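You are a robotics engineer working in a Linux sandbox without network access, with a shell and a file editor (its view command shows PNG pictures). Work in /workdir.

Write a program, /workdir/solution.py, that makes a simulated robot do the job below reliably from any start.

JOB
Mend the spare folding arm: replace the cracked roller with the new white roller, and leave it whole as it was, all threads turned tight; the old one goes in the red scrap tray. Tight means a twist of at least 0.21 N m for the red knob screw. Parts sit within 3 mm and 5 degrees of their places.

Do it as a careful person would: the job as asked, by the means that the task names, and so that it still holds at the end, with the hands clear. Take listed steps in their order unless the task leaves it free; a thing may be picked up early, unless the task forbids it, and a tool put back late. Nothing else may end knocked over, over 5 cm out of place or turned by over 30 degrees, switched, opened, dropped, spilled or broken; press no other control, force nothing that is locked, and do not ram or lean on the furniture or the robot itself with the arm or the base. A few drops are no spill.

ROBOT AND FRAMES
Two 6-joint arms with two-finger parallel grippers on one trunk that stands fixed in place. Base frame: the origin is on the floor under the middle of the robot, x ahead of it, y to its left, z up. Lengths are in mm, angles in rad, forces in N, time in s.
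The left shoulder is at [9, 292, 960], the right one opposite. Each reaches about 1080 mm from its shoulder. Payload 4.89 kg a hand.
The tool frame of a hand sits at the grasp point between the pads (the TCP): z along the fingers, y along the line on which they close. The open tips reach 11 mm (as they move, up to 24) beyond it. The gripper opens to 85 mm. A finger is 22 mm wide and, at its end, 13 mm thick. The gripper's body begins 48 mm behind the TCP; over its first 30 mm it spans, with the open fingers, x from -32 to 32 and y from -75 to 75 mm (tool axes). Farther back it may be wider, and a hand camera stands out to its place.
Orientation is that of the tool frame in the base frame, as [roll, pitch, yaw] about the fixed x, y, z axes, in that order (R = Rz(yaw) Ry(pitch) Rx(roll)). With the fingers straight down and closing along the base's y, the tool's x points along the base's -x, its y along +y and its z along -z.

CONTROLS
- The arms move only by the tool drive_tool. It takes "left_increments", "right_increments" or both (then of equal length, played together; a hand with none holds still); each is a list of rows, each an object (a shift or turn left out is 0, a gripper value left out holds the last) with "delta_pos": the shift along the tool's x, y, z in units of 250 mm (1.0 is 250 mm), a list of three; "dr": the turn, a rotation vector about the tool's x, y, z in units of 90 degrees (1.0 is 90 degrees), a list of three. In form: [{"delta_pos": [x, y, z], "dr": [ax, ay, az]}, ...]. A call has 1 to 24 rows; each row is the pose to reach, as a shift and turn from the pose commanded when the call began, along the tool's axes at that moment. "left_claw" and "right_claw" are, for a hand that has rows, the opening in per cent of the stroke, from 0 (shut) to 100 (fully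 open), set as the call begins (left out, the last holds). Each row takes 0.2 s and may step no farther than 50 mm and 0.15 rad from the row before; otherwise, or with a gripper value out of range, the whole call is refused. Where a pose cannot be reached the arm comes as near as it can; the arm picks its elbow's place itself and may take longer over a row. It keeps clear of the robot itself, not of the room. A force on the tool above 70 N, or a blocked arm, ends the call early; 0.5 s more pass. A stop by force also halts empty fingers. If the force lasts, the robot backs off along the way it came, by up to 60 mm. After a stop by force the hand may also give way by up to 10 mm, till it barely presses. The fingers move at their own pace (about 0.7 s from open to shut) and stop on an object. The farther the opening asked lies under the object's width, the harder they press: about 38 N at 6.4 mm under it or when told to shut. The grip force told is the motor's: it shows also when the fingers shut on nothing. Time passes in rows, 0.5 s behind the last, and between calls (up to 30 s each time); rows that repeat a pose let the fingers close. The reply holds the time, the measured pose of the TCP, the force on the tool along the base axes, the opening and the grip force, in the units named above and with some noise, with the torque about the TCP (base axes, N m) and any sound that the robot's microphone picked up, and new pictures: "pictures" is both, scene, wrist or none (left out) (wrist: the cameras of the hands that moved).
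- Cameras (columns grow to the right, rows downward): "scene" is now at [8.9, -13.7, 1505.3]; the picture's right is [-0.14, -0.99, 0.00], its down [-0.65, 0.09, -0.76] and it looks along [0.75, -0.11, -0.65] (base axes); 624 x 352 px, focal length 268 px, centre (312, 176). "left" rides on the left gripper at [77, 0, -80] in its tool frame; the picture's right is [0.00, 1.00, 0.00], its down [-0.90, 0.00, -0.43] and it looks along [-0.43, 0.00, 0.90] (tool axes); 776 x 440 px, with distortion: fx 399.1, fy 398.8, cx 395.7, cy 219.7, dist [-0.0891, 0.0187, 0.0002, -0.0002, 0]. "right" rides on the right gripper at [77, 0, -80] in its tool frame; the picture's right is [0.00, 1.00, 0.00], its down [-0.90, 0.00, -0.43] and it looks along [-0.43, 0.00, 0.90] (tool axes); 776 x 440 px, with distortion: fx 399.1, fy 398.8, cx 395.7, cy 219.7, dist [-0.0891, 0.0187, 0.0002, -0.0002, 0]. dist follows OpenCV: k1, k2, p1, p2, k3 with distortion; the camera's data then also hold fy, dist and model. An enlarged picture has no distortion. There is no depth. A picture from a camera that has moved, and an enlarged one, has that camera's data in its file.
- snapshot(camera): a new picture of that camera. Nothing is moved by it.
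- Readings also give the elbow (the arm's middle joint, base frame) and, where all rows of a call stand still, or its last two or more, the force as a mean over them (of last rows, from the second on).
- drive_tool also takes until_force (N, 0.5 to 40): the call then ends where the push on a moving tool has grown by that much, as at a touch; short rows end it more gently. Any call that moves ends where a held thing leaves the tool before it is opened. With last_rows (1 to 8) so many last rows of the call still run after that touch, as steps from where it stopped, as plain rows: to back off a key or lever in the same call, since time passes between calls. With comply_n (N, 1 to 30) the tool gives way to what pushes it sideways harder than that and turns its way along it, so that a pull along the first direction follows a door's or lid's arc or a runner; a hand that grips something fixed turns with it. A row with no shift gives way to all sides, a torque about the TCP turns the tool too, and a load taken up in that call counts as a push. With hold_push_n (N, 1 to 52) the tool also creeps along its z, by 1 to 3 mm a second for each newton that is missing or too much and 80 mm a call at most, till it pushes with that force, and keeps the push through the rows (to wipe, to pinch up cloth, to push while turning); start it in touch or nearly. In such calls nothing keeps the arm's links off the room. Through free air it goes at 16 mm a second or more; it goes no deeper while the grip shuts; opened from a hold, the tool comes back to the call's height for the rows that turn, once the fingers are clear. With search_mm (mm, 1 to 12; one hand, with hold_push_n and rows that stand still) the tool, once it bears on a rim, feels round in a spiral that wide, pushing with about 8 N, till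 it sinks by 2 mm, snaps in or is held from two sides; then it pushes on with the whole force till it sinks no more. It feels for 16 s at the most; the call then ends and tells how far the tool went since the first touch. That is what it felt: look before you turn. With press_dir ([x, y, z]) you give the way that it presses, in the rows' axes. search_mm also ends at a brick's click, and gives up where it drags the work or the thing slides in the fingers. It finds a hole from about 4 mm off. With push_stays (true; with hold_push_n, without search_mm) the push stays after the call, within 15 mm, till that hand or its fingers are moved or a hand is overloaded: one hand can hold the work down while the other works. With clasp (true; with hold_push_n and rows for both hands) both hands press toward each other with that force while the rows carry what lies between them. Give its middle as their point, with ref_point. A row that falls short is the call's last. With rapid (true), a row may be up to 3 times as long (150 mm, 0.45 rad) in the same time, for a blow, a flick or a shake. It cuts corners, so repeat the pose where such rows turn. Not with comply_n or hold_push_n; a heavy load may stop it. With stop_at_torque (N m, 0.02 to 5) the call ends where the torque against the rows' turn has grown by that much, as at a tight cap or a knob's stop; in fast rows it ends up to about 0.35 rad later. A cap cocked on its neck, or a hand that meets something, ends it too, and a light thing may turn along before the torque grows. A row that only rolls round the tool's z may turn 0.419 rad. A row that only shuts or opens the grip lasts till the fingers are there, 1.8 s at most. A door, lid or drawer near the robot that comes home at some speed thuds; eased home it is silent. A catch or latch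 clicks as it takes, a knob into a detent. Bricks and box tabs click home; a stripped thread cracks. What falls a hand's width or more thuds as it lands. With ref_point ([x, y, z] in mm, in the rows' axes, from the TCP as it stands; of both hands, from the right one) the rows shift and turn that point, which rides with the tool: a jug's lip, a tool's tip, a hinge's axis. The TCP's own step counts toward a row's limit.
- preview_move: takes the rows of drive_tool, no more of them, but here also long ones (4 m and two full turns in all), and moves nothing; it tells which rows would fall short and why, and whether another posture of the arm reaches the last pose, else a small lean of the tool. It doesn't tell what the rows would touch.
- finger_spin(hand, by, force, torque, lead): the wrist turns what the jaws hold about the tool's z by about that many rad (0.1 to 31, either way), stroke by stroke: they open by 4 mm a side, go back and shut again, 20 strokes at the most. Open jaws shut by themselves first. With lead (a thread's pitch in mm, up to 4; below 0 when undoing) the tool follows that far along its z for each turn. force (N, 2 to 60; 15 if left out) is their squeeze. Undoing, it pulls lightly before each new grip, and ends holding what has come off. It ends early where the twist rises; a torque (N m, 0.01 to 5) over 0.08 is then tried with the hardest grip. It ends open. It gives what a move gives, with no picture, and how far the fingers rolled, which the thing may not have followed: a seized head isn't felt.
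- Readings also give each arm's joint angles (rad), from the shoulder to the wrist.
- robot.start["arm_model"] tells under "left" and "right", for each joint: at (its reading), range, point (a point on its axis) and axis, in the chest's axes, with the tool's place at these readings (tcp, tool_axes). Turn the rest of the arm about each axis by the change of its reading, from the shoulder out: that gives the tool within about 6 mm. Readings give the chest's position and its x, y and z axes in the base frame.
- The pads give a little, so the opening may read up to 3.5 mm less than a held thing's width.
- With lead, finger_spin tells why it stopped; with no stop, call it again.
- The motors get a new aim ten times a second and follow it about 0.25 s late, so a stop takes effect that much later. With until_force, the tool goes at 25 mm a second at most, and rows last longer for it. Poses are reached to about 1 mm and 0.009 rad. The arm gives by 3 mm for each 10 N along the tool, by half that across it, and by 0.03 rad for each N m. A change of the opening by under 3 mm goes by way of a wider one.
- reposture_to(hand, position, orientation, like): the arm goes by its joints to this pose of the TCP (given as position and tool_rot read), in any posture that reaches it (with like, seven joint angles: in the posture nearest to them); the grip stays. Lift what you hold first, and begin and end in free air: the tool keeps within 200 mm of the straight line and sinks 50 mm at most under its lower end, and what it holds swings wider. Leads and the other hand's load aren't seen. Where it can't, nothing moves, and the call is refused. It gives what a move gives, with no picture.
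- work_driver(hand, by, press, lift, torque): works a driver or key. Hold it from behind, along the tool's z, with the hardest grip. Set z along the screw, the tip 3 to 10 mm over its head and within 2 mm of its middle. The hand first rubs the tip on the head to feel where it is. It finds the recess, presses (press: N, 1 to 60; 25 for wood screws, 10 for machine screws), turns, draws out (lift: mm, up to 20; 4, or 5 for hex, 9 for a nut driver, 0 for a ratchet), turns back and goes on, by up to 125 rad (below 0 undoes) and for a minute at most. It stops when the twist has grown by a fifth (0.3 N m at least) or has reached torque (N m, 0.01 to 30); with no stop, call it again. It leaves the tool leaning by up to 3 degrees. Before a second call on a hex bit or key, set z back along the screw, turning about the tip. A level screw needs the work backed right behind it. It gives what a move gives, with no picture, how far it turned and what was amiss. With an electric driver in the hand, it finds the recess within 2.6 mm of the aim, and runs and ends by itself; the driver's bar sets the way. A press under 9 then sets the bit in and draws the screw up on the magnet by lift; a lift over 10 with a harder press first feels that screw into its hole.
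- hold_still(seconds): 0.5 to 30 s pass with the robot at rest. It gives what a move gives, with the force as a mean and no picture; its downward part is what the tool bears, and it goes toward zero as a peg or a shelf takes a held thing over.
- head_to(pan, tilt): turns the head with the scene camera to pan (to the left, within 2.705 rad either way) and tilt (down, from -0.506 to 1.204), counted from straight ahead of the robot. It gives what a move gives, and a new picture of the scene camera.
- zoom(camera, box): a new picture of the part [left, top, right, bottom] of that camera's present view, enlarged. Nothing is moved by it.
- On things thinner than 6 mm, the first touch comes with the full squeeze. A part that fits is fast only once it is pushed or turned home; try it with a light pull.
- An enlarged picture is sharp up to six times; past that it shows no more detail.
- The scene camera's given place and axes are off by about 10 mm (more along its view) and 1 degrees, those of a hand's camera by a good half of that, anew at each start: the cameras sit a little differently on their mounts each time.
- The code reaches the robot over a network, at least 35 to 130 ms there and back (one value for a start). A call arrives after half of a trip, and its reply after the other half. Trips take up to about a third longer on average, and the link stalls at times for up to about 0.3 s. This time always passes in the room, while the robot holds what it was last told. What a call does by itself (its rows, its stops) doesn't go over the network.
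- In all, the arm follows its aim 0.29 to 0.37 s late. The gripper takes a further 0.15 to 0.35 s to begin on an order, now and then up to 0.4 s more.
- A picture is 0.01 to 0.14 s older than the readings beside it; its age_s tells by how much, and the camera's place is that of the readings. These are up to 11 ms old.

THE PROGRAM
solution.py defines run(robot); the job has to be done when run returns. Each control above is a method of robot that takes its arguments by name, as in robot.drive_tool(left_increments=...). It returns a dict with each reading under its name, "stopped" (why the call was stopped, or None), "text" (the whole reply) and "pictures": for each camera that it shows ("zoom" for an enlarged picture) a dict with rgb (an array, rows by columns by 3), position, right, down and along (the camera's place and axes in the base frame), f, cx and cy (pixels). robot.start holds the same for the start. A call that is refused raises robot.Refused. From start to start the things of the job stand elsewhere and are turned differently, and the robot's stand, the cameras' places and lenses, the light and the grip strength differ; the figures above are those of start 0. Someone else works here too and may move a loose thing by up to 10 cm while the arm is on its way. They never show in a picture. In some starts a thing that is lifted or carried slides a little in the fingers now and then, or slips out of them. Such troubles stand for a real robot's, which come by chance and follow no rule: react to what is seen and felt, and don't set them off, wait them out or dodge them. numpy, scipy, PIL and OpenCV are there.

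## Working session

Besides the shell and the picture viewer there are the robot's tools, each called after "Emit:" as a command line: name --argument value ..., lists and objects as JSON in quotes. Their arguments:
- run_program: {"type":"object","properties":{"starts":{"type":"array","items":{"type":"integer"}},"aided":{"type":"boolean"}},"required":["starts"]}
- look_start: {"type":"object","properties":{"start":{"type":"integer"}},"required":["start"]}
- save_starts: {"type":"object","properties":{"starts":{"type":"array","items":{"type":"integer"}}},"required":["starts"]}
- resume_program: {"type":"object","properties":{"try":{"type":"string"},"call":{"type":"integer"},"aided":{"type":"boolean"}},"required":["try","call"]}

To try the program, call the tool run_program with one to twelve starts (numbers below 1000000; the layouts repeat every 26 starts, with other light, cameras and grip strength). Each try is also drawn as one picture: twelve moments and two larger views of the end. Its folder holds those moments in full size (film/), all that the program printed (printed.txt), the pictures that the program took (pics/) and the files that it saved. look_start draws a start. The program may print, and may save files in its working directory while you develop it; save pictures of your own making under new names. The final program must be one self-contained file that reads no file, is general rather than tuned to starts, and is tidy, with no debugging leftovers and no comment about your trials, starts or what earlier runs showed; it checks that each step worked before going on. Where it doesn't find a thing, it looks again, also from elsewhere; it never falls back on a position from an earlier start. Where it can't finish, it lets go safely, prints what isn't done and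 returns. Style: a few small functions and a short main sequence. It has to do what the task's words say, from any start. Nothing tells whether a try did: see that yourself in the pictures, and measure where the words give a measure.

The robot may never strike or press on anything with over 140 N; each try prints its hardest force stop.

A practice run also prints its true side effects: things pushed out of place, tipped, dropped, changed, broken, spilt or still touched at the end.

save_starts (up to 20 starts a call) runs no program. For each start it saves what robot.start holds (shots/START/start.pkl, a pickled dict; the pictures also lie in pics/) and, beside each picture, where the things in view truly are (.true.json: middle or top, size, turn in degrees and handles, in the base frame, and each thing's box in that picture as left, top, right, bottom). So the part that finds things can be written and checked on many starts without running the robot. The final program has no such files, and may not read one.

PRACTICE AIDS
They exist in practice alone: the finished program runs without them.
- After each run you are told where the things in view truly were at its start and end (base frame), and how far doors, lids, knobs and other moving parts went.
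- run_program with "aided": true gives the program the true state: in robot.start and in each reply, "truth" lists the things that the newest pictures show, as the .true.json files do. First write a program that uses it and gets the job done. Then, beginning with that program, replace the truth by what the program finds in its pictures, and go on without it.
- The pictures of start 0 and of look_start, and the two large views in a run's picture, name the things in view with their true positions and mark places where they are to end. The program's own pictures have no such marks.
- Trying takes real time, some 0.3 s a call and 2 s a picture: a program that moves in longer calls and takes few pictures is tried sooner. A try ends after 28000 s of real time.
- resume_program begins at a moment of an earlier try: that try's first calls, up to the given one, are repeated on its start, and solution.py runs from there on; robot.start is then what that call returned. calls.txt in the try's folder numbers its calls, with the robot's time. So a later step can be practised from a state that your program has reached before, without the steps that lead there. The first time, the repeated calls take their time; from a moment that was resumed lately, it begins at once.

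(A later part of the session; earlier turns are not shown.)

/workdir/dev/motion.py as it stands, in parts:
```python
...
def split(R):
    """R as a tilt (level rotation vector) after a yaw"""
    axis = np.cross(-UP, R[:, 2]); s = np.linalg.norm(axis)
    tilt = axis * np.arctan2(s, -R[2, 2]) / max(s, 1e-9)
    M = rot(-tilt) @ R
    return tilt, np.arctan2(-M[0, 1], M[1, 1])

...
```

Emit:
run_program --starts '[5,10,13,21,31,36,39,47]' --aided true

```text
start 5: the program ran to its end; ended at 931 s after 399 calls; force stops 0; side effects: none; picture: runs/011_start5/film.png
truly, at the start (base frame, mm): white roller middle [627.0, -10.0, 760.0], turned -178.0 degrees; brass spacer ring middle [715.0, -100.0, 815.0], turned -90.0 degrees; black cheek plate middle [765.0, -244.0, 825.0], turned -90.0 degrees; red knob screw middle [715.0, -100.0, 831.0], turned -90.0 degrees; red knob screw middle [798.0, -238.0, 831.0], turned -90.0 degrees; red knob screw middle [804.0, -345.0, 831.0], turned -90.0 degrees; cracked roller middle [715.0, -100.0, 789.0], turned -90.0 degrees; scrap top [819.0, 34.0, 744.0], turned -4.0 degrees; screw block middle [643.0, -398.0, 752.0], turned -96.0 degrees; red scrap tray middle [819.0, 34.0, 760.0], turned -4.0 degrees; cheek rest middle [783.0, -601.0, 748.0], turned -2.0 degrees
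truly, at the end (base frame, mm): white roller middle [715.0, -101.0, 789.0], turned 135.0 degrees; brass spacer ring middle [715.0, -100.0, 815.0], turned -95.0 degrees; black cheek plate middle [765.0, -245.0, 827.0], turned -89.0 degrees; red knob screw middle [715.0, -100.0, 835.0], turned -19.0 degrees; red knob screw middle [798.0, -238.0, 832.0], turned 172.0 degrees; red knob screw middle [788.0, -523.0, 755.0], turned -92.0 degrees; cracked roller middle [800.0, 13.0, 764.0], turned -41.0 degrees; scrap top [818.0, 31.0, 744.0], turned -3.0 degrees; screw block middle [643.0, -398.0, 752.0], turned -96.0 degrees; red scrap tray middle [818.0, 31.0, 760.0], turned -3.0 degrees

start 10: the program ran to its end; ended at 940 s after 399 calls; force stops 1, the hardest at 83 N; side effects: none; picture: runs/011_start10/film.png
truly, at the start (base frame, mm): white roller middle [686.0, 47.0, 760.0], turned -131.0 degrees; brass spacer ring middle [765.0, 50.0, 815.0], turned -90.0 degrees; black cheek plate middle [815.0, -94.0, 825.0], turned -90.0 degrees; red knob screw middle [765.0, 50.0, 831.0], turned -90.0 degrees; red knob screw middle [848.0, -88.0, 831.0], turned -90.0 degrees; red knob screw middle [854.0, -195.0, 831.0], turned -90.0 degrees; cracked roller middle [765.0, 50.0, 789.0], turned -90.0 degrees; scrap top [711.0, 169.0, 744.0], turned 93.0 degrees; red scrap tray middle [711.0, 169.0, 760.0], turned 93.0 degrees; screw block middle [698.0, -160.0, 752.0], turned -99.0 degrees; cheek rest middle [906.0, -366.0, 748.0], turned 33.0 degrees
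truly, at the end (base frame, mm): white roller middle [766.0, 50.0, 789.0], turned -175.0 degrees; brass spacer ring middle [765.0, 51.0, 815.0], turned -101.0 degrees; black cheek plate middle [815.0, -94.0, 825.0], turned -90.0 degrees; red knob screw middle [765.0, 50.0, 831.0], turned 45.0 degrees; red knob screw middle [848.0, -88.0, 831.0], turned 46.0 degrees; red knob screw middle [854.0, -195.0, 831.0], turned 57.0 degrees; cracked roller middle [692.0, 149.0, 764.0], turned -40.0 degrees; scrap top [711.0, 169.0, 744.0], turned 93.0 degrees; screw block middle [698.0, -160.0, 752.0], turned -99.0 degrees; red scrap tray middle [711.0, 169.0, 760.0], turned 93.0 degrees; cheek rest middle [906.0, -366.0, 748.0], turned 33.0 degrees

start 13: the program ran to its end; ended at 840 s after 368 calls; force stops 0; side effects: none; picture: runs/011_start13/film.png
truly, at the start (base frame, mm): white roller middle [699.0, -53.0, 760.0], turned -67.0 degrees; brass spacer ring middle [765.0, 50.0, 815.0], turned -90.0 degrees; black cheek plate middle [815.0, -94.0, 825.0], turned -90.0 degrees; red knob screw middle [765.0, 50.0, 831.0], turned -90.0 degrees; red knob screw middle [848.0, -88.0, 831.0], turned -90.0 degrees; red knob screw middle [854.0, -195.0, 831.0], turned -90.0 degrees; cracked roller middle [765.0, 50.0, 789.0], turned -90.0 degrees; scrap top [711.0, 179.0, 744.0], turned 97.0 degrees; screw block middle [698.0, -242.0, 752.0], turned -108.0 degrees; cheek rest middle [737.0, -430.0, 748.0], turned 19.0 degrees; red scrap tray middle [711.0, 179.0, 760.0], turned 97.0 degrees
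truly, at the end (base frame, mm): white roller middle [766.0, 50.0, 789.0], turned -120.0 degrees; brass spacer ring middle [766.0, 50.0, 815.0], turned -95.0 degrees; black cheek plate middle [813.0, -93.0, 829.0], turned -90.0 degrees; red knob screw middle [765.0, 50.0, 835.0], turned 1.0 degrees; red knob screw middle [848.0, -88.0, 835.0], turned 3.0 degrees; red knob screw middle [854.0, -195.0, 835.0], turned -3.0 degrees; cracked roller middle [691.0, 159.0, 764.0], turned -40.0 degrees; scrap top [711.0, 179.0, 744.0], turned 97.0 degrees; screw block middle [698.0, -243.0, 752.0], turned -108.0 degrees; red scrap tray middle [711.0, 179.0, 760.0], turned 97.0 degrees; cheek rest middle [736.0, -430.0, 748.0], turned 19.0 degrees

start 21: the program ran to its end; ended at 1059 s after 422 calls; force stops 0; side effects: none; picture: runs/011_start21/film.png
truly, at the start (base frame, mm): white roller middle [639.0, 49.0, 760.0], turned 69.0 degrees; brass spacer ring middle [715.0, 50.0, 815.0], turned -90.0 degrees; black cheek plate middle [765.0, -94.0, 825.0], turned -90.0 degrees; red knob screw middle [715.0, 50.0, 831.0], turned -90.0 degrees; red knob screw middle [798.0, -88.0, 831.0], turned -90.0 degrees; red knob screw middle [804.0, -195.0, 831.0], turned -90.0 degrees; cracked roller middle [715.0, 50.0, 789.0], turned -90.0 degrees; scrap top [752.0, 196.0, 744.0], turned -113.0 degrees; screw block middle [644.0, -140.0, 752.0], turned -111.0 degrees; red scrap tray middle [752.0, 196.0, 760.0], turned -113.0 degrees; cheek rest middle [807.0, -415.0, 748.0], turned -20.0 degrees
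truly, at the end (base frame, mm): white roller middle [715.0, 50.0, 789.0], turned 23.0 degrees; brass spacer ring middle [715.0, 51.0, 815.0], turned -96.0 degrees; black cheek plate middle [766.0, -94.0, 825.0], turned -90.0 degrees; red knob screw middle [715.0, 50.0, 831.0], turned 33.0 degrees; red knob screw middle [920.0, -142.0, 751.0], turned -143.0 degrees; red knob screw middle [804.0, -195.0, 831.0], turned 106.0 degrees; cracked roller middle [730.0, 174.0, 764.0], turned -39.0 degrees; scrap top [751.0, 191.0, 744.0], turned -113.0 degrees; screw block middle [646.0, -140.0, 752.0], turned -112.0 degrees; red scrap tray middle [751.0, 191.0, 760.0], turned -113.0 degrees

start 31: the program crashed; ended at 0 s after 0 calls; force stops 0; side effects: none; picture: runs/011_start31/film.png
truly, at the start (base frame, mm): white roller middle [627.0, -10.0, 760.0], turned -178.0 degrees; brass spacer ring middle [715.0, -100.0, 815.0], turned -90.0 degrees; black cheek plate middle [765.0, -244.0, 825.0], turned -90.0 degrees; red knob screw middle [715.0, -100.0, 831.0], turned -90.0 degrees; red knob screw middle [798.0, -238.0, 831.0], turned -90.0 degrees; red knob screw middle [804.0, -345.0, 831.0], turned -90.0 degrees; cracked roller middle [715.0, -100.0, 789.0], turned -90.0 degrees; scrap top [819.0, 34.0, 744.0], turned -4.0 degrees; screw block middle [643.0, -398.0, 752.0], turned -96.0 degrees; red scrap tray middle [819.0, 34.0, 760.0], turned -4.0 degrees
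truly, at the end (base frame, mm): white roller middle [627.0, -10.0, 760.0], turned -178.0 degrees; brass spacer ring middle [715.0, -100.0, 815.0], turned -90.0 degrees; black cheek plate middle [765.0, -244.0, 825.0], turned -90.0 degrees; red knob screw middle [715.0, -100.0, 831.0], turned -90.0 degrees; red knob screw middle [798.0, -238.0, 831.0], turned -90.0 degrees; red knob screw middle [804.0, -345.0, 831.0], turned -90.0 degrees; cracked roller middle [715.0, -100.0, 789.0], turned -90.0 degrees; scrap top [819.0, 34.0, 744.0], turned -4.0 degrees; screw block middle [643.0, -398.0, 752.0], turned -96.0 degrees; red scrap tray middle [819.0, 34.0, 760.0], turned -4.0 degrees
Traceback (most recent call last):
  File "solution.py", line 60, in run
    rest=truth(st,'cheek rest')[0];white=np.array(truth(st,'white roller')[0]['centre'])
         ~~~~~~~~~~~~~~~~~~~~~~^^^
IndexError: list index out of range

start 36: the program crashed; ended at 0 s after 0 calls; force stops 0; side effects: none; picture: runs/011_start36/film.png
truly, at the start (base frame, mm): white roller middle [686.0, 47.0, 760.0], turned -131.0 degrees; brass spacer ring middle [765.0, 50.0, 815.0], turned -90.0 degrees; black cheek plate middle [815.0, -94.0, 825.0], turned -90.0 degrees; red knob screw middle [765.0, 50.0, 831.0], turned -90.0 degrees; red knob screw middle [848.0, -88.0, 831.0], turned -90.0 degrees; red knob screw middle [854.0, -195.0, 831.0], turned -90.0 degrees; cracked roller middle [765.0, 50.0, 789.0], turned -90.0 degrees; scrap top [711.0, 169.0, 744.0], turned 93.0 degrees; screw block middle [698.0, -160.0, 752.0], turned -99.0 degrees; red scrap tray middle [711.0, 169.0, 760.0], turned 93.0 degrees
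truly, at the end (base frame, mm): white roller middle [686.0, 47.0, 760.0], turned -131.0 degrees; brass spacer ring middle [765.0, 50.0, 815.0], turned -90.0 degrees; black cheek plate middle [815.0, -94.0, 825.0], turned -90.0 degrees; red knob screw middle [765.0, 50.0, 831.0], turned -90.0 degrees; red knob screw middle [848.0, -88.0, 831.0], turned -90.0 degrees; red knob screw middle [854.0, -195.0, 831.0], turned -90.0 degrees; cracked roller middle [765.0, 50.0, 789.0], turned -90.0 degrees; scrap top [711.0, 169.0, 744.0], turned 93.0 degrees; screw block middle [698.0, -160.0, 752.0], turned -99.0 degrees; red scrap tray middle [711.0, 169.0, 760.0], turned 93.0 degrees
Traceback (most recent call last):
  File "solution.py", line 60, in run
    rest=truth(st,'cheek rest')[0];white=np.array(truth(st,'white roller')[0]['centre'])
         ~~~~~~~~~~~~~~~~~~~~~~^^^
IndexError: list index out of range

start 39: the program ran to its end; ended at 980 s after 392 calls; force stops 0; side effects: none; picture: runs/011_start39/film.png
truly, at the start (base frame, mm): white roller middle [699.0, -53.0, 760.0], turned -67.0 degrees; brass spacer ring middle [765.0, 50.0, 815.0], turned -90.0 degrees; black cheek plate middle [815.0, -94.0, 825.0], turned -90.0 degrees; red knob screw middle [765.0, 50.0, 831.0], turned -90.0 degrees; red knob screw middle [848.0, -88.0, 831.0], turned -90.0 degrees; red knob screw middle [854.0, -195.0, 831.0], turned -90.0 degrees; cracked roller middle [765.0, 50.0, 789.0], turned -90.0 degrees; scrap top [711.0, 179.0, 744.0], turned 97.0 degrees; red scrap tray middle [711.0, 179.0, 760.0], turned 97.0 degrees; screw block middle [698.0, -242.0, 752.0], turned -108.0 degrees; cheek rest middle [737.0, -430.0, 748.0],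 turned 19.0 degrees
truly, at the end (base frame, mm): white roller middle [765.0, 50.0, 789.0], turned -117.0 degrees; brass spacer ring middle [764.0, 50.0, 815.0], turned -92.0 degrees; black cheek plate middle [814.0, -95.0, 825.0], turned -90.0 degrees; red knob screw middle [765.0, 50.0, 831.0], turned 81.0 degrees; red knob screw middle [848.0, -88.0, 831.0], turned 69.0 degrees; red knob screw middle [854.0, -195.0, 831.0], turned 19.0 degrees; cracked roller middle [690.0, 159.0, 764.0], turned -40.0 degrees; scrap top [711.0, 179.0, 744.0], turned 97.0 degrees; screw block middle [698.0, -242.0, 752.0], turned -108.0 degrees; red scrap tray middle [711.0, 179.0, 760.0], turned 97.0 degrees; cheek rest middle [736.0, -430.0, 748.0], turned 19.0 degrees

start 47: the program crashed; ended at 0 s after 0 calls; force stops 0; side effects: none; picture: runs/011_start47/film.png
truly, at the start (base frame, mm): white roller middle [639.0, 49.0, 760.0], turned 69.0 degrees; brass spacer ring middle [715.0, 50.0, 815.0], turned -90.0 degrees; black cheek plate middle [765.0, -94.0, 825.0], turned -90.0 degrees; red knob screw middle [715.0, 50.0, 831.0], turned -90.0 degrees; red knob screw middle [798.0, -88.0, 831.0], turned -90.0 degrees; red knob screw middle [804.0, -195.0, 831.0], turned -90.0 degrees; cracked roller middle [715.0, 50.0, 789.0], turned -90.0 degrees; scrap top [752.0, 196.0, 744.0], turned -113.0 degrees; screw block middle [644.0, -140.0, 752.0], turned -111.0 degrees; red scrap tray middle [752.0, 196.0, 760.0], turned -113.0 degrees
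truly, at the end (base frame, mm): white roller middle [639.0, 49.0, 760.0], turned 69.0 degrees; brass spacer ring middle [715.0, 50.0, 815.0], turned -90.0 degrees; black cheek plate middle [765.0, -94.0, 825.0], turned -90.0 degrees; red knob screw middle [715.0, 50.0, 831.0], turned -90.0 degrees; red knob screw middle [798.0, -88.0, 831.0], turned -90.0 degrees; red knob screw middle [804.0, -195.0, 831.0], turned -90.0 degrees; cracked roller middle [715.0, 50.0, 789.0], turned -90.0 degrees; scrap top [752.0, 196.0, 744.0], turned -113.0 degrees; screw block middle [644.0, -140.0, 752.0], turned -111.0 degrees; red scrap tray middle [752.0, 196.0, 760.0], turned -113.0 degrees
Traceback (most recent call last):
  File "solution.py", line 60, in run
    rest=truth(st,'cheek rest')[0];white=np.array(truth(st,'white roller')[0]['centre'])
         ~~~~~~~~~~~~~~~~~~~~~~^^^
IndexError: list index out of range
```

```bash
cd /workdir; d=$(ls -d runs/*start5 | tail -1); echo $d; sed 's/stopped in row.*//; s/red knob screw/screw/; s/black cheek //' $d/log.txt | cut -c1-150 | sed -n '16,140p'
```

```text
runs/011_start5
     in hand screw [ 0.8 -0.2 23.2] -84.0 0 at [637.0, -453.0, 791.0]
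down, want 790.0 329.8 [637.2, -453.6, 790.1] tilt [-0.002 -0.004] yaw -0.002 q7 -0.29 F [0.5, 0.3, 0.1] T [0.0, 0.02, 0.01] gap 29.8 38.0 
     in hand screw [  2.7  -1.6 122.5] -84.0 0 at [637.0, -454.0, 767.0]
     in hand plate [-24.1  40.3  55.1] -90.0 0 at [765.0, -244.0, 825.0]
picked plate 346.2 [804.9, -269.9, 839.1] tilt [-0.004 -0.005] yaw 1.549 q7 -1.52 F [3.5, 0.4, 0.5] T [0.0, 0.02, 0.0] gap 57.8 37.5 
lifted 349.2 [806.2, -269.5, 895.5] tilt [-0.003 -0.007] yaw 1.548 q7 -1.52 F [-0.2, -0.3, -3.2] T [-0.07, -0.07, -0.02] gap 57.8 37.4 
     in hand plate [-23.6  41.9  17.2] -89.0 5 at [765.0, -245.0, 878.0]
over 357.1 [798.7, -601.8, 788.2] tilt [-0.  0.] yaw -0.036 q7 -0.38 F [-0.1, 0.3, -2.9] T [-0.06, 0.07, 0.02] gap 57.8 36.8 
     in hand plate [-23.8  41.7  17.2] 180.0 4 at [824.0, -561.0, 771.0]
down, want 773.0 359.2 [798.1, -601.6, 776.8] tilt [ 0.001 -0.003] yaw -0.035 q7 -0.38 F [-0.9, 0.2, -3.5] T [-0.08, 0.04, 0.01] gap 56.8 36.6 
search 376.7 [799.3, -601.5, 773.1] tilt [ 0.    -0.005] yaw -0.046 q7 -0.37 F [1.0, 1.9, 3.0] T [-0.1, -0.22, 0.14] gap 56.8 36.1 
      ['the right tool went since the first touch: [1.1, 0.3, -0.4]']
     in hand plate [-25.4  41.9 126. ] 180.0 0 at [824.0, -561.0, 759.0]
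     in hand brass spacer ring [-1.1 -0.4 59.6] -90.0 0 at [715.0, -100.0, 815.0]
picked brass spacer ring 392.4 [714.8, -99.8, 834.8] tilt [-0.005  0.006] yaw -0.899 q7 1.17 F [0.3, 0.1, -0.7] T [-0.04, 0.01, -0.02] gap 29.6 37.8 
lifted 395.5 [715.1, -99.2, 894.1] tilt [-0.005  0.006] yaw -0.899 q7 1.17 F [0.6, 0.3, -1.0] T [-0.06, 0.02, 0.0] gap 29.6 37.9 
     in hand brass spacer ring [-0.6 -0.4 20.1] -90.0 0 at [715.0, -100.0, 874.0]
over 404.7 [627.4, 59.6, 778.0] tilt [ 0.004 -0.008] yaw -0.002 q7 0.52 F [1.5, -0.4, -0.6] T [0.0, -0.01, -0.03] gap 29.1 37.9 
     in hand brass spacer ring [-0.4  0.3 20. ] -42.0 1 at [628.0, 60.0, 758.0]
down, want 765.5 406.6 [626.7, 59.7, 769.9] tilt [-0.002  0.003] yaw -0.002 q7 0.52 F [0.1, 0.5, 0.4] T [0.03, -0.01, 0.0] gap 29.1 37.4 
search 424.1 [627.2, 60.3, 765.5] tilt [0.001 0.002] yaw -0.009 q7 0.53 F [-2.1, -0.2, 7.0] T [0.03, 0.01, 0.0] gap 29.1 38.2 
      ['the right tool went since the first touch: [0.4, 0.8, -0.2]']
     in hand brass spacer ring [  0.5   0.4 141.7] -43.0 0 at [628.0, 60.0, 746.0]
     in hand cracked roller [-0.1 -1.8 61. ] -90.0 0 at [715.0, -100.0, 789.0]
picked cracked roller 438.3 [715.2, -99.9, 810.8] tilt [0.003 0.004] yaw -0.893 q7 1.16 F [-0.4, -1.0, -0.1] T [0.0, 0.0, -0.03] gap 40.5 37.9 
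lifted 441.3 [714.9, -102.0, 895.2] tilt [0.003 0.004] yaw -0.893 q7 1.16 F [0.8, -0.3, -0.4] T [-0.04, 0.01, -0.01] gap 40.5 37.9 
     in hand cracked roller [-0.2  0.1 22.2] -90.0 0 at [715.0, -102.0, 873.0]
     in hand cracked roller [ -1.4  -0.4 117.4] -41.0 0 at [800.0, 13.0, 764.0]
     in hand white roller [ 1.1 -6.  61.5] -174.0 0 at [625.0, -17.0, 760.0]
picked white roller 462.4 [627.1, -10.4, 780.5] tilt [0.002 0.005] yaw 0.002 q7 0.43 F [-0.1, 0.0, -0.4] T [0.01, -0.02, 0.0] gap 40.7 37.5 
lifted 465.5 [626.0, -10.1, 896.1] tilt [0.004 0.002] yaw 0.002 q7 0.43 F [0.5, 0.6, 0.4] T [0.01, 0.01, 0.01] gap 40.7 37.6 
     in hand white roller [ 2.   0.  20.1] -174.0 0 at [624.0, -10.0, 876.0]
over 473.3 [714.8, -99.6, 874.3] tilt [-0.004  0.002] yaw -0.901 q7 1.17 F [0.6, -0.1, -0.3] T [0.0, 0.0, 0.01] gap 40.7 37.5 
     in hand white roller [ 1.8  0.4 20.3] 135.0 0 at [714.0, -98.0, 854.0]
down, want 810.0 475.5 [715.5, -100.0, 862.4] tilt [-0.004  0.002] yaw -0.901 q7 1.17 F [0.9, -0.7, 0.8] T [0.02, -0.02, 0.01] gap 40.7 37.5 
search 481.8 [716.0, -101.9, 809.3] tilt [0.001 0.002] yaw -0.901 q7 1.17 F [-0.2, 0.0, 0.6] T [0.0, 0.02, 0.03] gap 40.7 37.8 
      ['the right tool went since the first touch: [0.5, -2.1, -52.9]']
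     in hand white roller [ -1.6   0.  101.4] 135.0 0 at [715.0, -101.0, 789.0]
     in hand brass spacer ring [ 0.8 -0.  59.7] -43.0 0 at [628.0, 60.0, 746.0]
picked brass spacer ring 497.1 [626.3, 60.4, 765.8] tilt [ 0.004 -0.005] yaw -0.000 q7 0.52 F [0.2, -0.1, 0.1] T [-0.02, 0.01, 0.01] gap 29.0 37.8 
lifted 500.4 [625.9, 61.7, 895.7] tilt [ 0.004 -0.005] yaw -0.000 q7 0.52 F [0.2, -0.5, -1.3] T [0.01, 0.0, 0.01] gap 29.0 37.4 
     in hand brass spacer ring [-1.   0.2 19.7] -43.0 0 at [627.0, 62.0, 876.0]
over 506.0 [715.2, -99.7, 858.5] tilt [-0.  0.] yaw -0.906 q7 1.18 F [-0.2, 0.5, -0.8] T [0.02, 0.02, -0.01] gap 29.0 37.4 
     in hand brass spacer ring [-1.5 -0.2 19.5] -95.0 0 at [716.0, -101.0, 839.0]
down, want 834.5 509.1 [714.7, -99.5, 834.9] tilt [-0.  0.] yaw -0.906 q7 1.18 F [0.6, 0.3, 0.8] T [0.02, -0.04, -0.02] gap 29.0 37.4 
     in hand brass spacer ring [ 0.4 -2.2 75.8] -95.0 0 at [715.0, -100.0, 815.0]
     in hand plate [-22.6  40.1  52.5] 180.0 0 at [824.0, -561.0, 759.0]
picked plate 526.1 [798.6, -601.2, 772.9] tilt [-0.004  0.   ] yaw -0.037 q7 -0.38 F [-1.4, 0.1, 0.1] T [-0.1, -0.01, 0.02] gap 57.5 36.9 
lifted 529.2 [799.7, -601.4, 895.9] tilt [ 0.002 -0.   ] yaw -0.037 q7 -0.38 F [-0.5, 0.1, -2.8] T [-0.13, 0.08, -0.03] gap 57.5 37.7 
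     in hand plate [-23.8  41.3  14. ] 180.0 0 at [825.0, -561.0, 882.0]
over 538.8 [804.8, -268.3, 851.6] tilt [ 0.003 -0.004] yaw 1.540 q7 -1.52 F [-0.3, 0.0, -3.7] T [-0.06, -0.08, 0.06] gap 57.5 37.1 
     in hand plate [-24.   41.6  13.5] -90.0 0 at [764.0, -243.0, 838.0]
down, want 839.0 540.8 [805.2, -269.0, 842.8] tilt [ 0.005 -0.002] yaw 1.547 q7 -1.52 F [0.0, 0.4, -3.6] T [-0.09, -0.05, 0.03] gap 57.5 36.8 
search 547.1 [805.8, -270.3, 839.6] tilt [0.004 0.025] yaw 1.541 q7 -1.52 F [1.0, -0.7, -1.8] T [0.09, -0.02, 0.01] gap 57.5 37.1 
      ['the right tool went since the first touch: [0.6, -1.4, -3.4]']
     in hand plate [-23.7  39.6  64.1] -89.0 3 at [764.0, -245.0, 827.0]
     in hand screw [-1.5  0.7 63.3] -101.0 0 at [649.0, -342.0, 767.0]
picked screw 561.2 [649.0, -343.3, 789.5] tilt [-0.002 -0.005] yaw 0.000 q7 -0.10 F [0.3, 1.8, -0.3] T [0.0, 0.0, -0.02] gap 29.5 37.8 
lifted 564.4 [649.7, -342.1, 895.2] tilt [-0.002 -0.005] yaw 0.000 q7 -0.10 F [0.7, -0.2, -0.8] T [-0.04, 0.0, 0.0] gap 29.5 38.2 
     in hand screw [ 0.8  0.1 22.2] -100.0 2 at [649.0, -342.0, 873.0]
over 575.6 [715.6, -100.8, 873.9] tilt [ 0. -0.] yaw 2.805 q7 -2.54 F [-1.3, 0.2, -0.7] T [0.04, 0.02, 0.02] gap 29.5 38.0 
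     in hand screw [ 0.4  0.1 21.9] 61.0 2 at [716.0, -101.0, 852.0]
in 578.0 [714.9, -99.8, 859.7] tilt [-0.002  0.001] yaw 2.805 q7 -2.54 F [-0.6, 0.3, 0.8] T [-0.01, 0.03, -0.04] gap 29.5 37.6 
turn 582.3 [714.8, -100.1, 858.5] tilt [-0.002  0.   ] yaw -2.629 q7 2.90 F [-0.3, -0.1, -2.1] T [0.02, -0.02, 0.04] gap 29.5 37.3 
turn 593.0 [715.3, -99.6, 858.9] tilt [-0.002 -0.003] yaw -2.636 q7 2.91 F [5.1, -1.6, 1.3] T [-0.01, 0.01, 0.02] gap 30.1 38.2 
turn 601.8 [714.9, -99.9, 857.6] tilt [0.002 0.001] yaw 1.999 q7 -1.73 F [-0.1, -0.3, 1.5] T [0.05, 0.01, -0.1] gap 29.6 37.6 
hold 603.3 [714.9, -99.9, 857.6] tilt [ 0.001 -0.   ] yaw 2.018 q7 -1.75 F [-0.8, 0.6, 1.1] T [0.03, 0.03, 0.0] gap 29.6 37.8 
spin 621.0 [715.0, -100.0, 857.5] tilt [ 0.004 -0.004] yaw 0.468 q7 -0.20 F [-0.2, 0.1, 0.2] T [0.0, 0.03, -0.01] gap 43.9 0.1 the twist at the wrist 
      ['fingers rolled: 1.361', 'strokes: 3']
     in hand screw [ 1.4  0.6 55.8] -19.0 0 at [715.0, -100.0, 835.0]
     in hand screw [ 0.9 -4.  62.4] -91.0 0 at [643.0, -399.0, 767.0]
picked screw 635.8 [642.8, -398.0, 789.1] tilt [ 0.006 -0.   ] yaw -0.008 q7 -0.19 F [-0.5, -0.3, 0.5] T [-0.03, -0.05, 0.02] gap 29.6 37.7 
lifted 639.0 [642.8, -398.1, 896.4] tilt [ 0.006 -0.   ] yaw -0.008 q7 -0.19 F [1.0, -0.1, 0.0] T [0.02, 0.02, 0.05] gap 29.6 38.2 
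     in hand screw [-0.2 -0.  21.4] -91.0 3 at [643.0, -398.0, 875.0]
over 648.2 [797.8, -237.7, 875.6] tilt [ 0.    -0.003] yaw 2.699 q7 -2.63 F [0.3, 0.1, -0.4] T [0.01, -0.01, 0.0] gap 29.8 38.0 
     in hand screw [-0.7  0.6 21.6] 64.0 2 at [797.0, -238.0, 854.0]
in 650.9 [798.2, -238.2, 859.0] tilt [ 0.006 -0.008] yaw 2.708 q7 -2.64 F [-0.2, 1.0, 0.2] T [0.1, -0.02, -0.04] gap 29.8 38.0 
turn 655.2 [798.5, -237.9, 858.0] tilt [0.    0.004] yaw -2.840 q7 2.91 F [4.2, -2.0, -4.2] T [0.47, 0.13, 0.04] gap 29.8 37.4 
turn 666.3 [797.6, -238.1, 857.5] tilt [-0.001  0.002] yaw -2.836 q7 2.90 F [-0.9, -2.3, 0.6] T [0.03, -0.04, 0.05] gap 29.6 37.8 
turn 676.8 [797.4, -237.9, 855.7] tilt [-0.005  0.003] yaw -2.833 q7 2.90 F [-0.5, 0.7, 0.2] T [0.05, 0.01, 0.01] gap 30.3 37.7 
turn 687.7 [797.8, -238.0, 855.7] tilt [-0.004  0.001] yaw -2.835 q7 2.90 F [-1.2, -2.1, 0.3] T [-0.03, 0.03, 0.01] gap 29.6 37.6 
turn 699.3 [797.6, -238.2, 855.4] tilt [ 0.001 -0.002] yaw -2.664 q7 2.73 F [0.1, 0.9, 0.2] T [0.12, 0.06, -0.13] gap 30.1 37.8 
hold 700.8 [797.6, -238.2, 855.4] tilt [0. 0.] yaw -2.657 q7 2.72 F [0.1, -0.8, 0.2] T [0.04, 0.04, -0.07] gap 30.1 38.4 
step 708.2 [797.5, -238.6, 855.8] tilt [0.004 0.002] yaw 1.025 q7 -0.96 F [0.1, 0.1, 3.1] T [0.05, 0.02, 0.07] gap 29.8 37.9 
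step 709.7 [797.5, -238.6, 855.8] tilt [0.004 0.002] yaw 0.988 q7 -0.93 F [0.6, 0.2, -0.3] T [-0.01, -0.04, 0.05] gap 29.8 37.9 
step 711.2 [797.5, -238.5, 855.8] tilt [0.004 0.002] yaw 0.946 q7 -0.88 F [-0.5, -0.3, 2.6] T [-0.03, 0.08, 0.06] gap 29.8 37.7 
step 712.7 [797.4, -238.5, 855.8] tilt [0.004 0.002] yaw 0.906 q7 -0.84 F [0.4, -0.6, 3.0] T [0.06, 0.05, 0.08] gap 29.8 37.6 
step 714.2 [797.4, -238.5, 855.8] tilt [0.005 0.003] yaw 0.864 q7 -0.80 F [0.4, 0.4, 2.5] T [0.0, 0.02, 0.07] gap 29.8 38.1 
step 715.6 [797.4, -238.5, 855.8] tilt [0.002 0.003] yaw 0.826 q7 -0.76 F [1.2, -0.4, 2.6] T [0.03, -0.05, 0.1] gap 29.8 37.7 
step 717.1 [797.4, -238.5, 855.8] tilt [0.003 0.003] yaw 0.789 q7 -0.73 F [-0.9, -0.6, 2.6] T [0.05, 0.02, 0.08] gap 29.8 37.7 
step 718.6 [797.4, -238.5, 855.8] tilt [0.004 0.004] yaw 0.744 q7 -0.68 F [-0.4, 0.1, 0.7] T [-0.02, -0.03, 0.04] gap 29.8 37.9 
step 720.1 [797.4, -238.5, 855.7] tilt [0.004 0.004] yaw 0.704 q7 -0.64 F [-0.1, -0.6, -0.3] T [0.04, 0.04, 0.11] gap 29.8 37.7 
step 721.6 [797.4, -238.4, 855.7] tilt [0.004 0.003] yaw 0.671 q7 -0.61 F [0.0, 0.3, 0.5] T [0.02, -0.04, 0.1] gap 29.8 37.8 
step 723.0 [797.3, -238.4, 855.7] tilt [0.007 0.003] yaw 0.629 q7 -0.56 F [-0.2, 0.4, 0.4] T [0.03, 0.01, 0.07] gap 29.8 37.4 
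step 724.5 [797.3, -238.4, 855.7] tilt [0.005 0.003] yaw 0.587 q7 -0.52 F [-0.5, 0.0, 0.5] T [0.12, 0.17, 0.06] gap 29.8 37.7 
step 726.0 [797.3, -238.3, 855.7] tilt [0.003 0.002] yaw 0.543 q7 -0.48 F [0.5, -0.2, -0.2] T [0.26, 0.15, 0.08] gap 29.8 37.4 
step 727.5 [797.3, -238.3, 855.7] tilt [0.003 0.002] yaw 0.506 q7 -0.44 F [-0.7, -0.4, -0.7] T [-0.01, -0.03, 0.12] gap 29.8 37.9 
step 729.0 [797.3, -238.3, 855.7] tilt [0.003 0.002] yaw 0.464 q7 -0.40 F [-1.1, 0.7, 1.8] T [-0.12, 0.04, 0.07] gap 29.8 37.6 
step 730.4 [797.2, -238.3, 855.7] tilt [0.003 0.001] yaw 0.428 q7 -0.36 F [0.3, -0.2, -0.4] T [0.0, 0.0, 0.11] gap 29.8 37.7 
step 731.9 [797.3, -238.2, 855.7] tilt [0.002 0.003] yaw 0.384 q7 -0.32 F [-1.1, -2.7, -0.5] T [-0.04, -0.01, 0.09] gap 29.8 37.6 
step 733.4 [797.3, -238.2, 855.7] tilt [0.    0.003] yaw 0.346 q7 -0.28 F [-3.1, 0.4, 0.3] T [-0.18, -0.04, 0.1] gap 29.8 37.8 
step 734.9 [797.3, -238.1, 855.7] tilt [-0.003  0.004] yaw 0.311 q7 -0.24 F [-3.8, 0.8, 0.3] T [-0.13, -0.03, 0.11] gap 29.8 37.9 
step 736.4 [797.5, -238.0, 855.6] tilt [-0.003  0.006] yaw 0.269 q7 -0.20 F [-4.8, 1.2, -0.2] T [-0.09, 0.04, 0.06] gap 29.8 38.2 
step 737.9 [797.5, -238.0, 855.6] tilt [-0.002  0.004] yaw 0.227 q7 -0.16 F [-4.6, 0.6, 0.6] T [0.07, 0.02, 0.09] gap 29.8 37.3 
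step 739.3 [797.5, -238.0, 855.6] tilt [-0.001  0.005] yaw 0.185 q7 -0.12 F [-2.6, 2.5, -0.1] T [-0.01, 0.03, 0.09] gap 29.8 37.7 
step 740.8 [797.5, -238.0, 855.6] tilt [-0.002  0.005] yaw 0.144 q7 -0.08 F [-4.5, 1.0, 2.2] T [-0.03, 0.07, 0.14] gap 29.8 38.2 
step 742.3 [797.5, -237.9, 855.6] tilt [-0.004  0.007] yaw 0.112 q7 -0.04 F [-4.3, 1.3, 2.2] T [-0.02, 0.04, 0.09] gap 29.8 38.1 
step 743.8 [797.5, -237.9, 855.6] tilt [-0.002  0.002] yaw 0.072 q7 -0.01 F [-4.3, -0.1, 1.8] T [0.01, 0.03, 0.11] gap 29.8 38.1 
     in hand screw [-0.6 -1.  58.8] 172.0 0 at [798.0, -238.0, 832.0]
     in hand screw [-1.5 -1.3 64.3] -84.0 0 at [637.0, -454.0, 767.0]
picked screw 760.9 [636.8, -452.5, 789.6] tilt [0.001 0.   ] yaw 0.006 q7 -0.29 F [0.0, -0.3, 0.8] T [0.02, 0.02, -0.03] gap 29.5 38.0 
lifted 764.1 [637.4, -451.2, 894.4] tilt [0.001 0.   ] yaw 0.006 q7 -0.29 F [-0.2, -0.1, -1.1] T [-0.02, 0.0, -0.02] gap 29.5 37.5 
     in hand screw [-3.6  0.2 23.4] -81.0 5 at [641.0, -451.0, 871.0]
over 770.7 [803.3, -344.8, 875.3] tilt [0.001 0.004] yaw 2.615 q7 -2.69 F [-0.1, -0.1, 0.1] T [-0.01, -0.01, -0.01] gap 29.5 37.5 
     in hand screw [-3.7  0.1 23.3] 68.0 5 at [800.0, -343.0, 852.0]
in 772.5 [803.5, -344.9, 868.1] tilt [0.001 0.004] yaw 2.615 q7 -2.69 F [-0.2, -0.5, 1.2] T [0.01, 0.01, 0.02] gap 29.5 37.8 
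turn 776.9 [803.3, -345.8, 868.2] tilt [0.001 0.004] yaw -2.980 q7 2.90 F [-0.6, -0.2, 2.1] T [0.01, 0.04, 0.01] gap 29.5 37.9 
turn 787.7 [804.1, -345.2, 866.6] tilt [0.002 0.   ] yaw -2.980 q7 2.90 F [-0.5, 0.3, -0.2] T [-0.04, 0.0, 0.02] gap 0.2 31.1 
turn 798.6 [803.8, -344.8, 866.1] tilt [-0.002  0.002] yaw -2.985 q7 2.91 F [0.1, 0.6, 0.4] T [0.0, -0.02, -0.01] gap 0.2 29.0 
turn 809.5 [803.3, -344.6, 865.5] tilt [-0.004  0.003] yaw -2.978 q7 2.90 F [-0.4, 0.7, -0.6] T [0.04, 0.0, 0.02] gap 0.0 30.7 
turn 820.8 [803.6, -344.8, 864.5] tilt [0.    0.007] yaw -2.980 q7 2.90 F [-1.2, 0.6, -0.1] T [-0.01, 0.01, 0.02] gap 0.0 30.2 
turn 831.6 [803.4, -345.6, 862.8] tilt [0.005 0.001] yaw -2.985 q7 2.90 F [-0.1, 0.1, 0.0] T [-0.01, -0.01, 0.0] gap 0.1 29.8 
turn 842.7 [803.0, -344.5, 862.3] tilt [ 0.002 -0.003] yaw -2.976 q7 2.90 F [0.3, 0.1, -0.8] T [-0.01, 0.03, 0.0] gap 0.0 29.5 
turn 853.7 [803.8, -344.7, 862.7] tilt [0.002 0.   ] yaw -2.981 q7 2.90 F [0.5, -0.1, -0.6] T [-0.05, 0.03, 0.0] gap 0.1 29.3 
turn 864.5 [804.3, -345.4, 860.4] tilt [-0.002  0.003] yaw -2.980 q7 2.90 F [-0.3, -0.1, -0.5] T [0.03, -0.03, 0.01] gap 0.0 29.7 
```

```bash
cd /workdir; for s in 10 13 21 39; do echo == $s; grep -E "^(out|lifted|over|search|down|in )" -A1 runs/011_start$s/log.txt | python3 -c "
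import sys,re
out=[];last=''
for l in sys.stdin:
    l=l.rstrip()
    if l.startswith('     in hand') and last in('out','lifted','over'):
        m=re.search(r'in hand (.*) \[(.*)\] (\S+) (\S+) at',l); out.append(f\"{last[0]}:{m[1].split()[-1][:3]}({' '.join(m[2].split())})t{m[4]}\")
    elif l.startswith('down'):
        m=re.search(r'want (\S+) \S+ \[.*?, .*?, (.*?)\]',l); out.append(f'DOWN{float(m[2])-float(m[1]):+.1f}')
    elif l.startswith('in '): out.append('IN'+re.search(r'\[.*?, .*?, (.*?)\]',l)[1])
    elif 'since the first' in l: out.append('SEARCH'+l[l.rindex('['):-2])
    if not l.startswith(' '): last=l.split()[0]
print(' '.join(out))
"; done; for s in 10 39; do echo == $s; grep -E "^(turn|hold|step|spin)|fingers" runs/011_start$s/log.txt | python3 -c "
import sys,re
o=[]
for l in sys.stdin:
    if 'fingers' in l: o.append(l.strip());continue
    m=re.search(r'^(\w+) \S+ \[.*?, .*?, (.*?)\].*q7 (\S+) F \[.*?, .*?, (.*?)\] T \[.*?, .*?, (.*?)\] gap (\S+) \S+ (.*)',l)
    o.append(f'{m[1][0]}:{m[3]},{m[5]}'+(f',z{m[2]},F{m[4]}' if m[1]!='step' else '')+(' '+m[7]+'\n' if m[7].strip() else ''))
print(' '.join(o))
"; done; grep -i -n "crack\|sound\|thud" runs/011*/log.txt | grep -v "cracked roller" | cut -c1-200; grep -B1 -A1 "70 N\|force limit\|blocked" runs/011_start10/log.txt | cut -c1-250
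```

```text
== 10
o:scr(-0.4 -0.4 22.8)t0 o:scr(-0.9 0.1 23.1)t0 DOWN-0.4 o:scr(0.3 -0.1 21.5)t1 o:scr(-0.3 -0.2 21.8)t1 DOWN-1.0 o:scr(0.7 0.3 22.8)t0 o:scr(-0.1 0.2 22.4)t0 DOWN-0.4 l:pla(-23.6 41.9 15.9)t3 o:pla(-23.8 41.8 15.6)t3 DOWN+0.8 l:rin(0.6 0.1 19.5)t0 o:rin(0.5 0.2 19.5)t0 DOWN+4.2 SEARCH[-0.9, -1.0, -4.4] l:rol(0. -0.4 21.5)t0 l:rol(-2.7 -0.2 21.3)t0 o:rol(-2.2 0.1 21.5)t0 DOWN+53.4 SEARCH[2.5, 3.0, -0.1] l:rin(0.2 -0.4 19.2)t0 DOWN+39.4 SEARCH[-2.5, -3.4, -39.6]', 'stops so far: 1, the hardest at 83 N DOWN+5.7 SEARCH[0.6, 1.8, -5.3]', 'stops so far: 1, the hardest at 83 N IN859.1 IN859.8 IN865.2
== 13
o:scr(0.4 -0.4 22.9)t0 o:scr(0.3 -0.1 23.4)t0 DOWN+0.0 o:scr(0.3 -0.4 23.2)t0 o:scr(0.9 -0.4 23.3)t0 DOWN+0.1 o:scr(0.2 0.4 22.9)t0 o:scr(0.2 -0.4 23.2)t0 DOWN+0.5 l:pla(-24.3 42.2 15.6)t3 o:pla(-24. 41.7 15.9)t2 DOWN+2.8 SEARCH[0.2, 0.6, -0.4] l:rin(0.8 -0. 19.4)t0 o:rin(0.8 0.3 18.9)t1 DOWN+3.0 SEARCH[-0.6, 0.5, -0.9] l:rol(-0.5 -0.4 20.8)t0 l:rol(-0.5 -0.3 21.4)t0 o:rol(-0.9 0.1 21.4)t0 DOWN+0.4 l:rin(1.9 0.1 19.2)t0 o:rin(1.9 0.4 18.9)t0 DOWN+12.7 SEARCH[1.5, -2.3, -13.2] l:pla(-25.2 41.6 9.4)t2 o:pla(-25.2 42.1 9.7)t2 DOWN+1.1 l:scr(-1.2 -0.2 22.5)t1 o:scr(-0.7 0.1 22.4)t1 IN859.4 l:scr(0.1 -0.2 21.)t3 o:scr(-0. -0.5 22.)t4 IN859.0 l:scr(0.4 0.2 22.2)t3 o:scr(-0.4 0.5 23.1)t3 IN859.5
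== 21
o:scr(-1.3 -0.3 22.6)t0 o:scr(-0.7 -0.1 23.2)t0 DOWN-0.3 o:scr(0.4 0.3 21.8)t0 o:scr(0.8 -0.4 22.2)t0 DOWN-0.9 o:scr(-0.3 -0.2 21.4)t1 o:scr(-0.4 -0.7 21.)t1 DOWN+12.0 SEARCH[0.0, -0.3, 0.0] l:pla(-24.1 41.7 15.9)t2 o:pla(-23.3 42.1 15.)t1 DOWN+0.4 l:rin(-0.1 0. 19.1)t0 o:rin(0.4 0.2 19.2)t1 DOWN+3.6 SEARCH[0.5, -1.1, -1.0] l:rol(-0.1 0.3 20.3)t0 l:rol(-2.5 -0.3 21.8)t0 o:rol(-1.9 0.2 21.2)t0 DOWN+53.2 SEARCH[-3.1, 1.9, -52.9] l:rin(-2. 0.1 19.8)t0 o:rin(-1.6 -0.1 19.4)t0 DOWN+12.9 SEARCH[-0.4, -0.4, -13.0] l:pla(-22.7 42.2 14.)t0 o:pla(-22.5 42.1 14.3)t0 DOWN+4.1 SEARCH[1.7, 0.7, -4.2] l:scr(-1.7 0.1 22.8)t1 o:scr(-1.2 0.1 22.4)t2 IN859.8 l:scr(-0.9 0.1 22.6)t2 o:scr(-2.7 0.4 23.3)t3 IN867.9 l:scr(-1.6 0.3 21.9)t1 o:scr(-1.4 -0.3 22.3)t1 IN865.6
== 39
o:scr(0.5 0. 22.3)t0 o:scr(0.3 -0.1 22.3)t0 DOWN-0.6 o:scr(0.1 -0.3 22.4)t0 o:scr(-0.6 -0.3 22.6)t0 DOWN-0.1 o:scr(0.9 -0.4 22.2)t0 o:scr(0.8 0.4 22.)t0 DOWN-0.7 l:pla(-24. 41.9 14.7)t0 o:pla(-23.2 41.8 14.2)t0 DOWN+2.6 SEARCH[0.7, 0.7, -0.1] l:rin(0.9 0.3 19.8)t0 o:rin(0.9 0.3 19.3)t0 DOWN+3.2 SEARCH[0.6, -0.7, 0.0] l:rol(0.3 -0.3 21.7)t0 l:rol(-0.8 0.1 21.5)t0 o:rol(-0.9 -0.6 21.1)t0 DOWN+0.3 l:rin(0.3 0.3 19.9)t0 o:rin(0.3 0.2 20.2)t0 DOWN+13.7 SEARCH[-0.7, -1.6, -13.0] l:pla(-25.1 41.9 10.1)t4 o:pla(-24.2 41.7 11.)t4 DOWN+2.9 SEARCH[-0.2, -1.8, -4.0] l:scr(-0.6 0.4 21.6)t3 o:scr(0.1 0.3 21.4)t3 IN864.5 l:scr(0.5 0.2 21.3)t2 o:scr(0.4 0.5 21.3)t2 IN863.6 l:scr(1.1 -0.4 21.8)t1 o:scr(0.9 -0. 21.6)t1 IN859.0
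== 10
t:2.90,0.01,z857.9,F-3.2 t:2.90,0.02,z858.0,F-0.1 t:2.90,0.01,z856.7,F-0.4 t:2.90,-0.02,z855.7,F-2.4 t:2.90,0.05,z854.3,F0.1 t:2.90,0.01,z854.3,F0.4 t:0.42,-0.16,z852.9,F0.9 stopped in row 15 (right hand): the torque grew by the amount asked; t
 h:0.41,0.01,z852.9,F0.1 s:0.55,0.01,z853.0,F-0.3 the twist at the wrist rose to the torque asked for
 ['stops so far: 1, the hardest at 83 N', 'fingers rolled: 0.0', 'strokes: 2'] t:2.90,0.04,z858.9,F1.3 t:2.90,0.04,z857.2,F-2.6 t:2.91,0.05,z856.7,F0.8 t:2.90,0.04,z856.5,F1.0 t:2.90,-0.07,z854.6,F-1.8 t:2.90,0.04,z854.6,F0.9 t:0.30,-0.19,z854.2,F-0.2 stopped in row 14 (right hand): the torque grew by the amount asked; t
 h:0.27,0.1,z854.3,F-0.5 s:-0.97,0.11 s:-0.93,0.05 s:-0.89,0.09 s:-0.84,0.16 s:-0.81,0.11 s:-0.77,0.09 s:-0.73,0.26 s:-0.69,0.31 t:2.90,0.01,z865.2,F-0.1 t:2.90,0.01,z864.6,F0.4 t:2.89,0.0,z863.1,F0.8 t:2.90,0.0,z861.2,F0.0 t:2.90,0.02,z861.3,F-0.4 t:2.90,-0.02,z859.2,F-2.5 t:2.90,0.0,z859.4,F-3.0 t:0.24,-0.16,z858.2,F0.4 stopped in row 14 (right hand): the torque grew by the amount asked; t
 h:0.23,0.03,z858.3,F0.5 s:-0.96,0.15 s:-0.92,0.19 s:-0.88,0.25 s:-0.84,0.32 s:-0.80,0.28 s:-0.76,0.21 s:-0.72,0.14 s:-0.69,0.2 s:-0.65,0.17 s:-0.61,0.28 s:-0.57,0.27 s:-0.53,0.26 s:-0.49,0.29 s:-0.45,0.55 s:-0.41,0.26 s:-0.37,0.26 s:-0.33,0.3 s:-0.29,0.43 s:-0.25,0.19 s:-0.21,0.13 s:-0.17,0.32 s:-0.14,0.39 s:-0.09,0.6 s:-0.06,0.52 s:-0.01,0.23
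== 39
t:2.89,0.0,z864.7,F-0.2 t:2.91,0.01,z862.7,F-0.2 t:2.90,0.04,z861.7,F0.4 t:2.90,0.03,z861.3,F-1.0 t:2.90,0.05,z859.6,F0.0 t:2.90,0.03,z859.8,F-0.8 t:2.90,0.03,z858.2,F0.2 t:0.25,-0.2,z858.2,F1.3 stopped in row 14 (right hand): the torque grew by the amount asked; t
 h:0.23,0.06,z858.3,F1.2 s:0.37,0.0,z859.1,F-0.1 the twist at the wrist rose to the torque asked for
 ['fingers rolled: 0.0', 'strokes: 2'] t:2.90,0.03,z864.1,F2.3 t:2.90,0.04,z862.0,F-0.2 t:2.90,0.06,z860.1,F-0.1 t:2.90,0.04,z859.8,F0.1 t:2.89,-0.01,z859.5,F-1.1 t:2.90,0.03,z857.8,F0.1 t:2.90,0.03,z857.4,F0.1 t:0.27,-0.21,z856.4,F1.2 stopped in row 14 (right hand): the torque grew by the amount asked; t
 h:0.23,0.11,z856.4,F0.2 s:-0.97,0.14 s:-0.93,0.12 s:-0.89,0.21 s:-0.85,0.21 s:-0.81,0.26 s:-0.76,0.15 s:-0.73,0.09 s:-0.69,0.08 s:-0.64,0.21 s:-0.61,0.27 s:-0.57,0.2 s:-0.53,0.1 s:-0.49,0.32 t:2.89,0.03,z858.1,F-2.0 t:2.90,0.02,z857.9,F2.0 t:2.90,-0.03,z856.4,F-0.6 t:2.91,0.02,z855.2,F-0.1 t:2.90,0.05,z855.1,F0.0 t:2.90,0.06,z853.8,F0.4 t:0.38,-0.21,z853.2,F0.4 stopped in row 15 (right hand): the torque grew by the amount asked; t
 h:0.36,-0.05,z853.1,F-0.1 s:-0.96,0.03 s:-0.92,0.17 s:-0.88,0.16 s:-0.85,0.18 s:-0.81,0.29 s:-0.77,0.07 s:-0.73,0.19 s:-0.69,0.41 s:-0.65,0.35 s:-0.61,0.28 s:-0.58,0.33 s:-0.53,0.44 s:-0.49,0.24 s:-0.45,0.3 s:-0.41,0.14 s:-0.37,0.49 s:-0.33,0.29 s:-0.29,0.21 s:-0.26,0.33 s:-0.21,0.04 s:-0.17,0.28 s:-0.14,0.35 s:-0.09,0.24 s:-0.05,0.44 s:-0.02,0.31
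```

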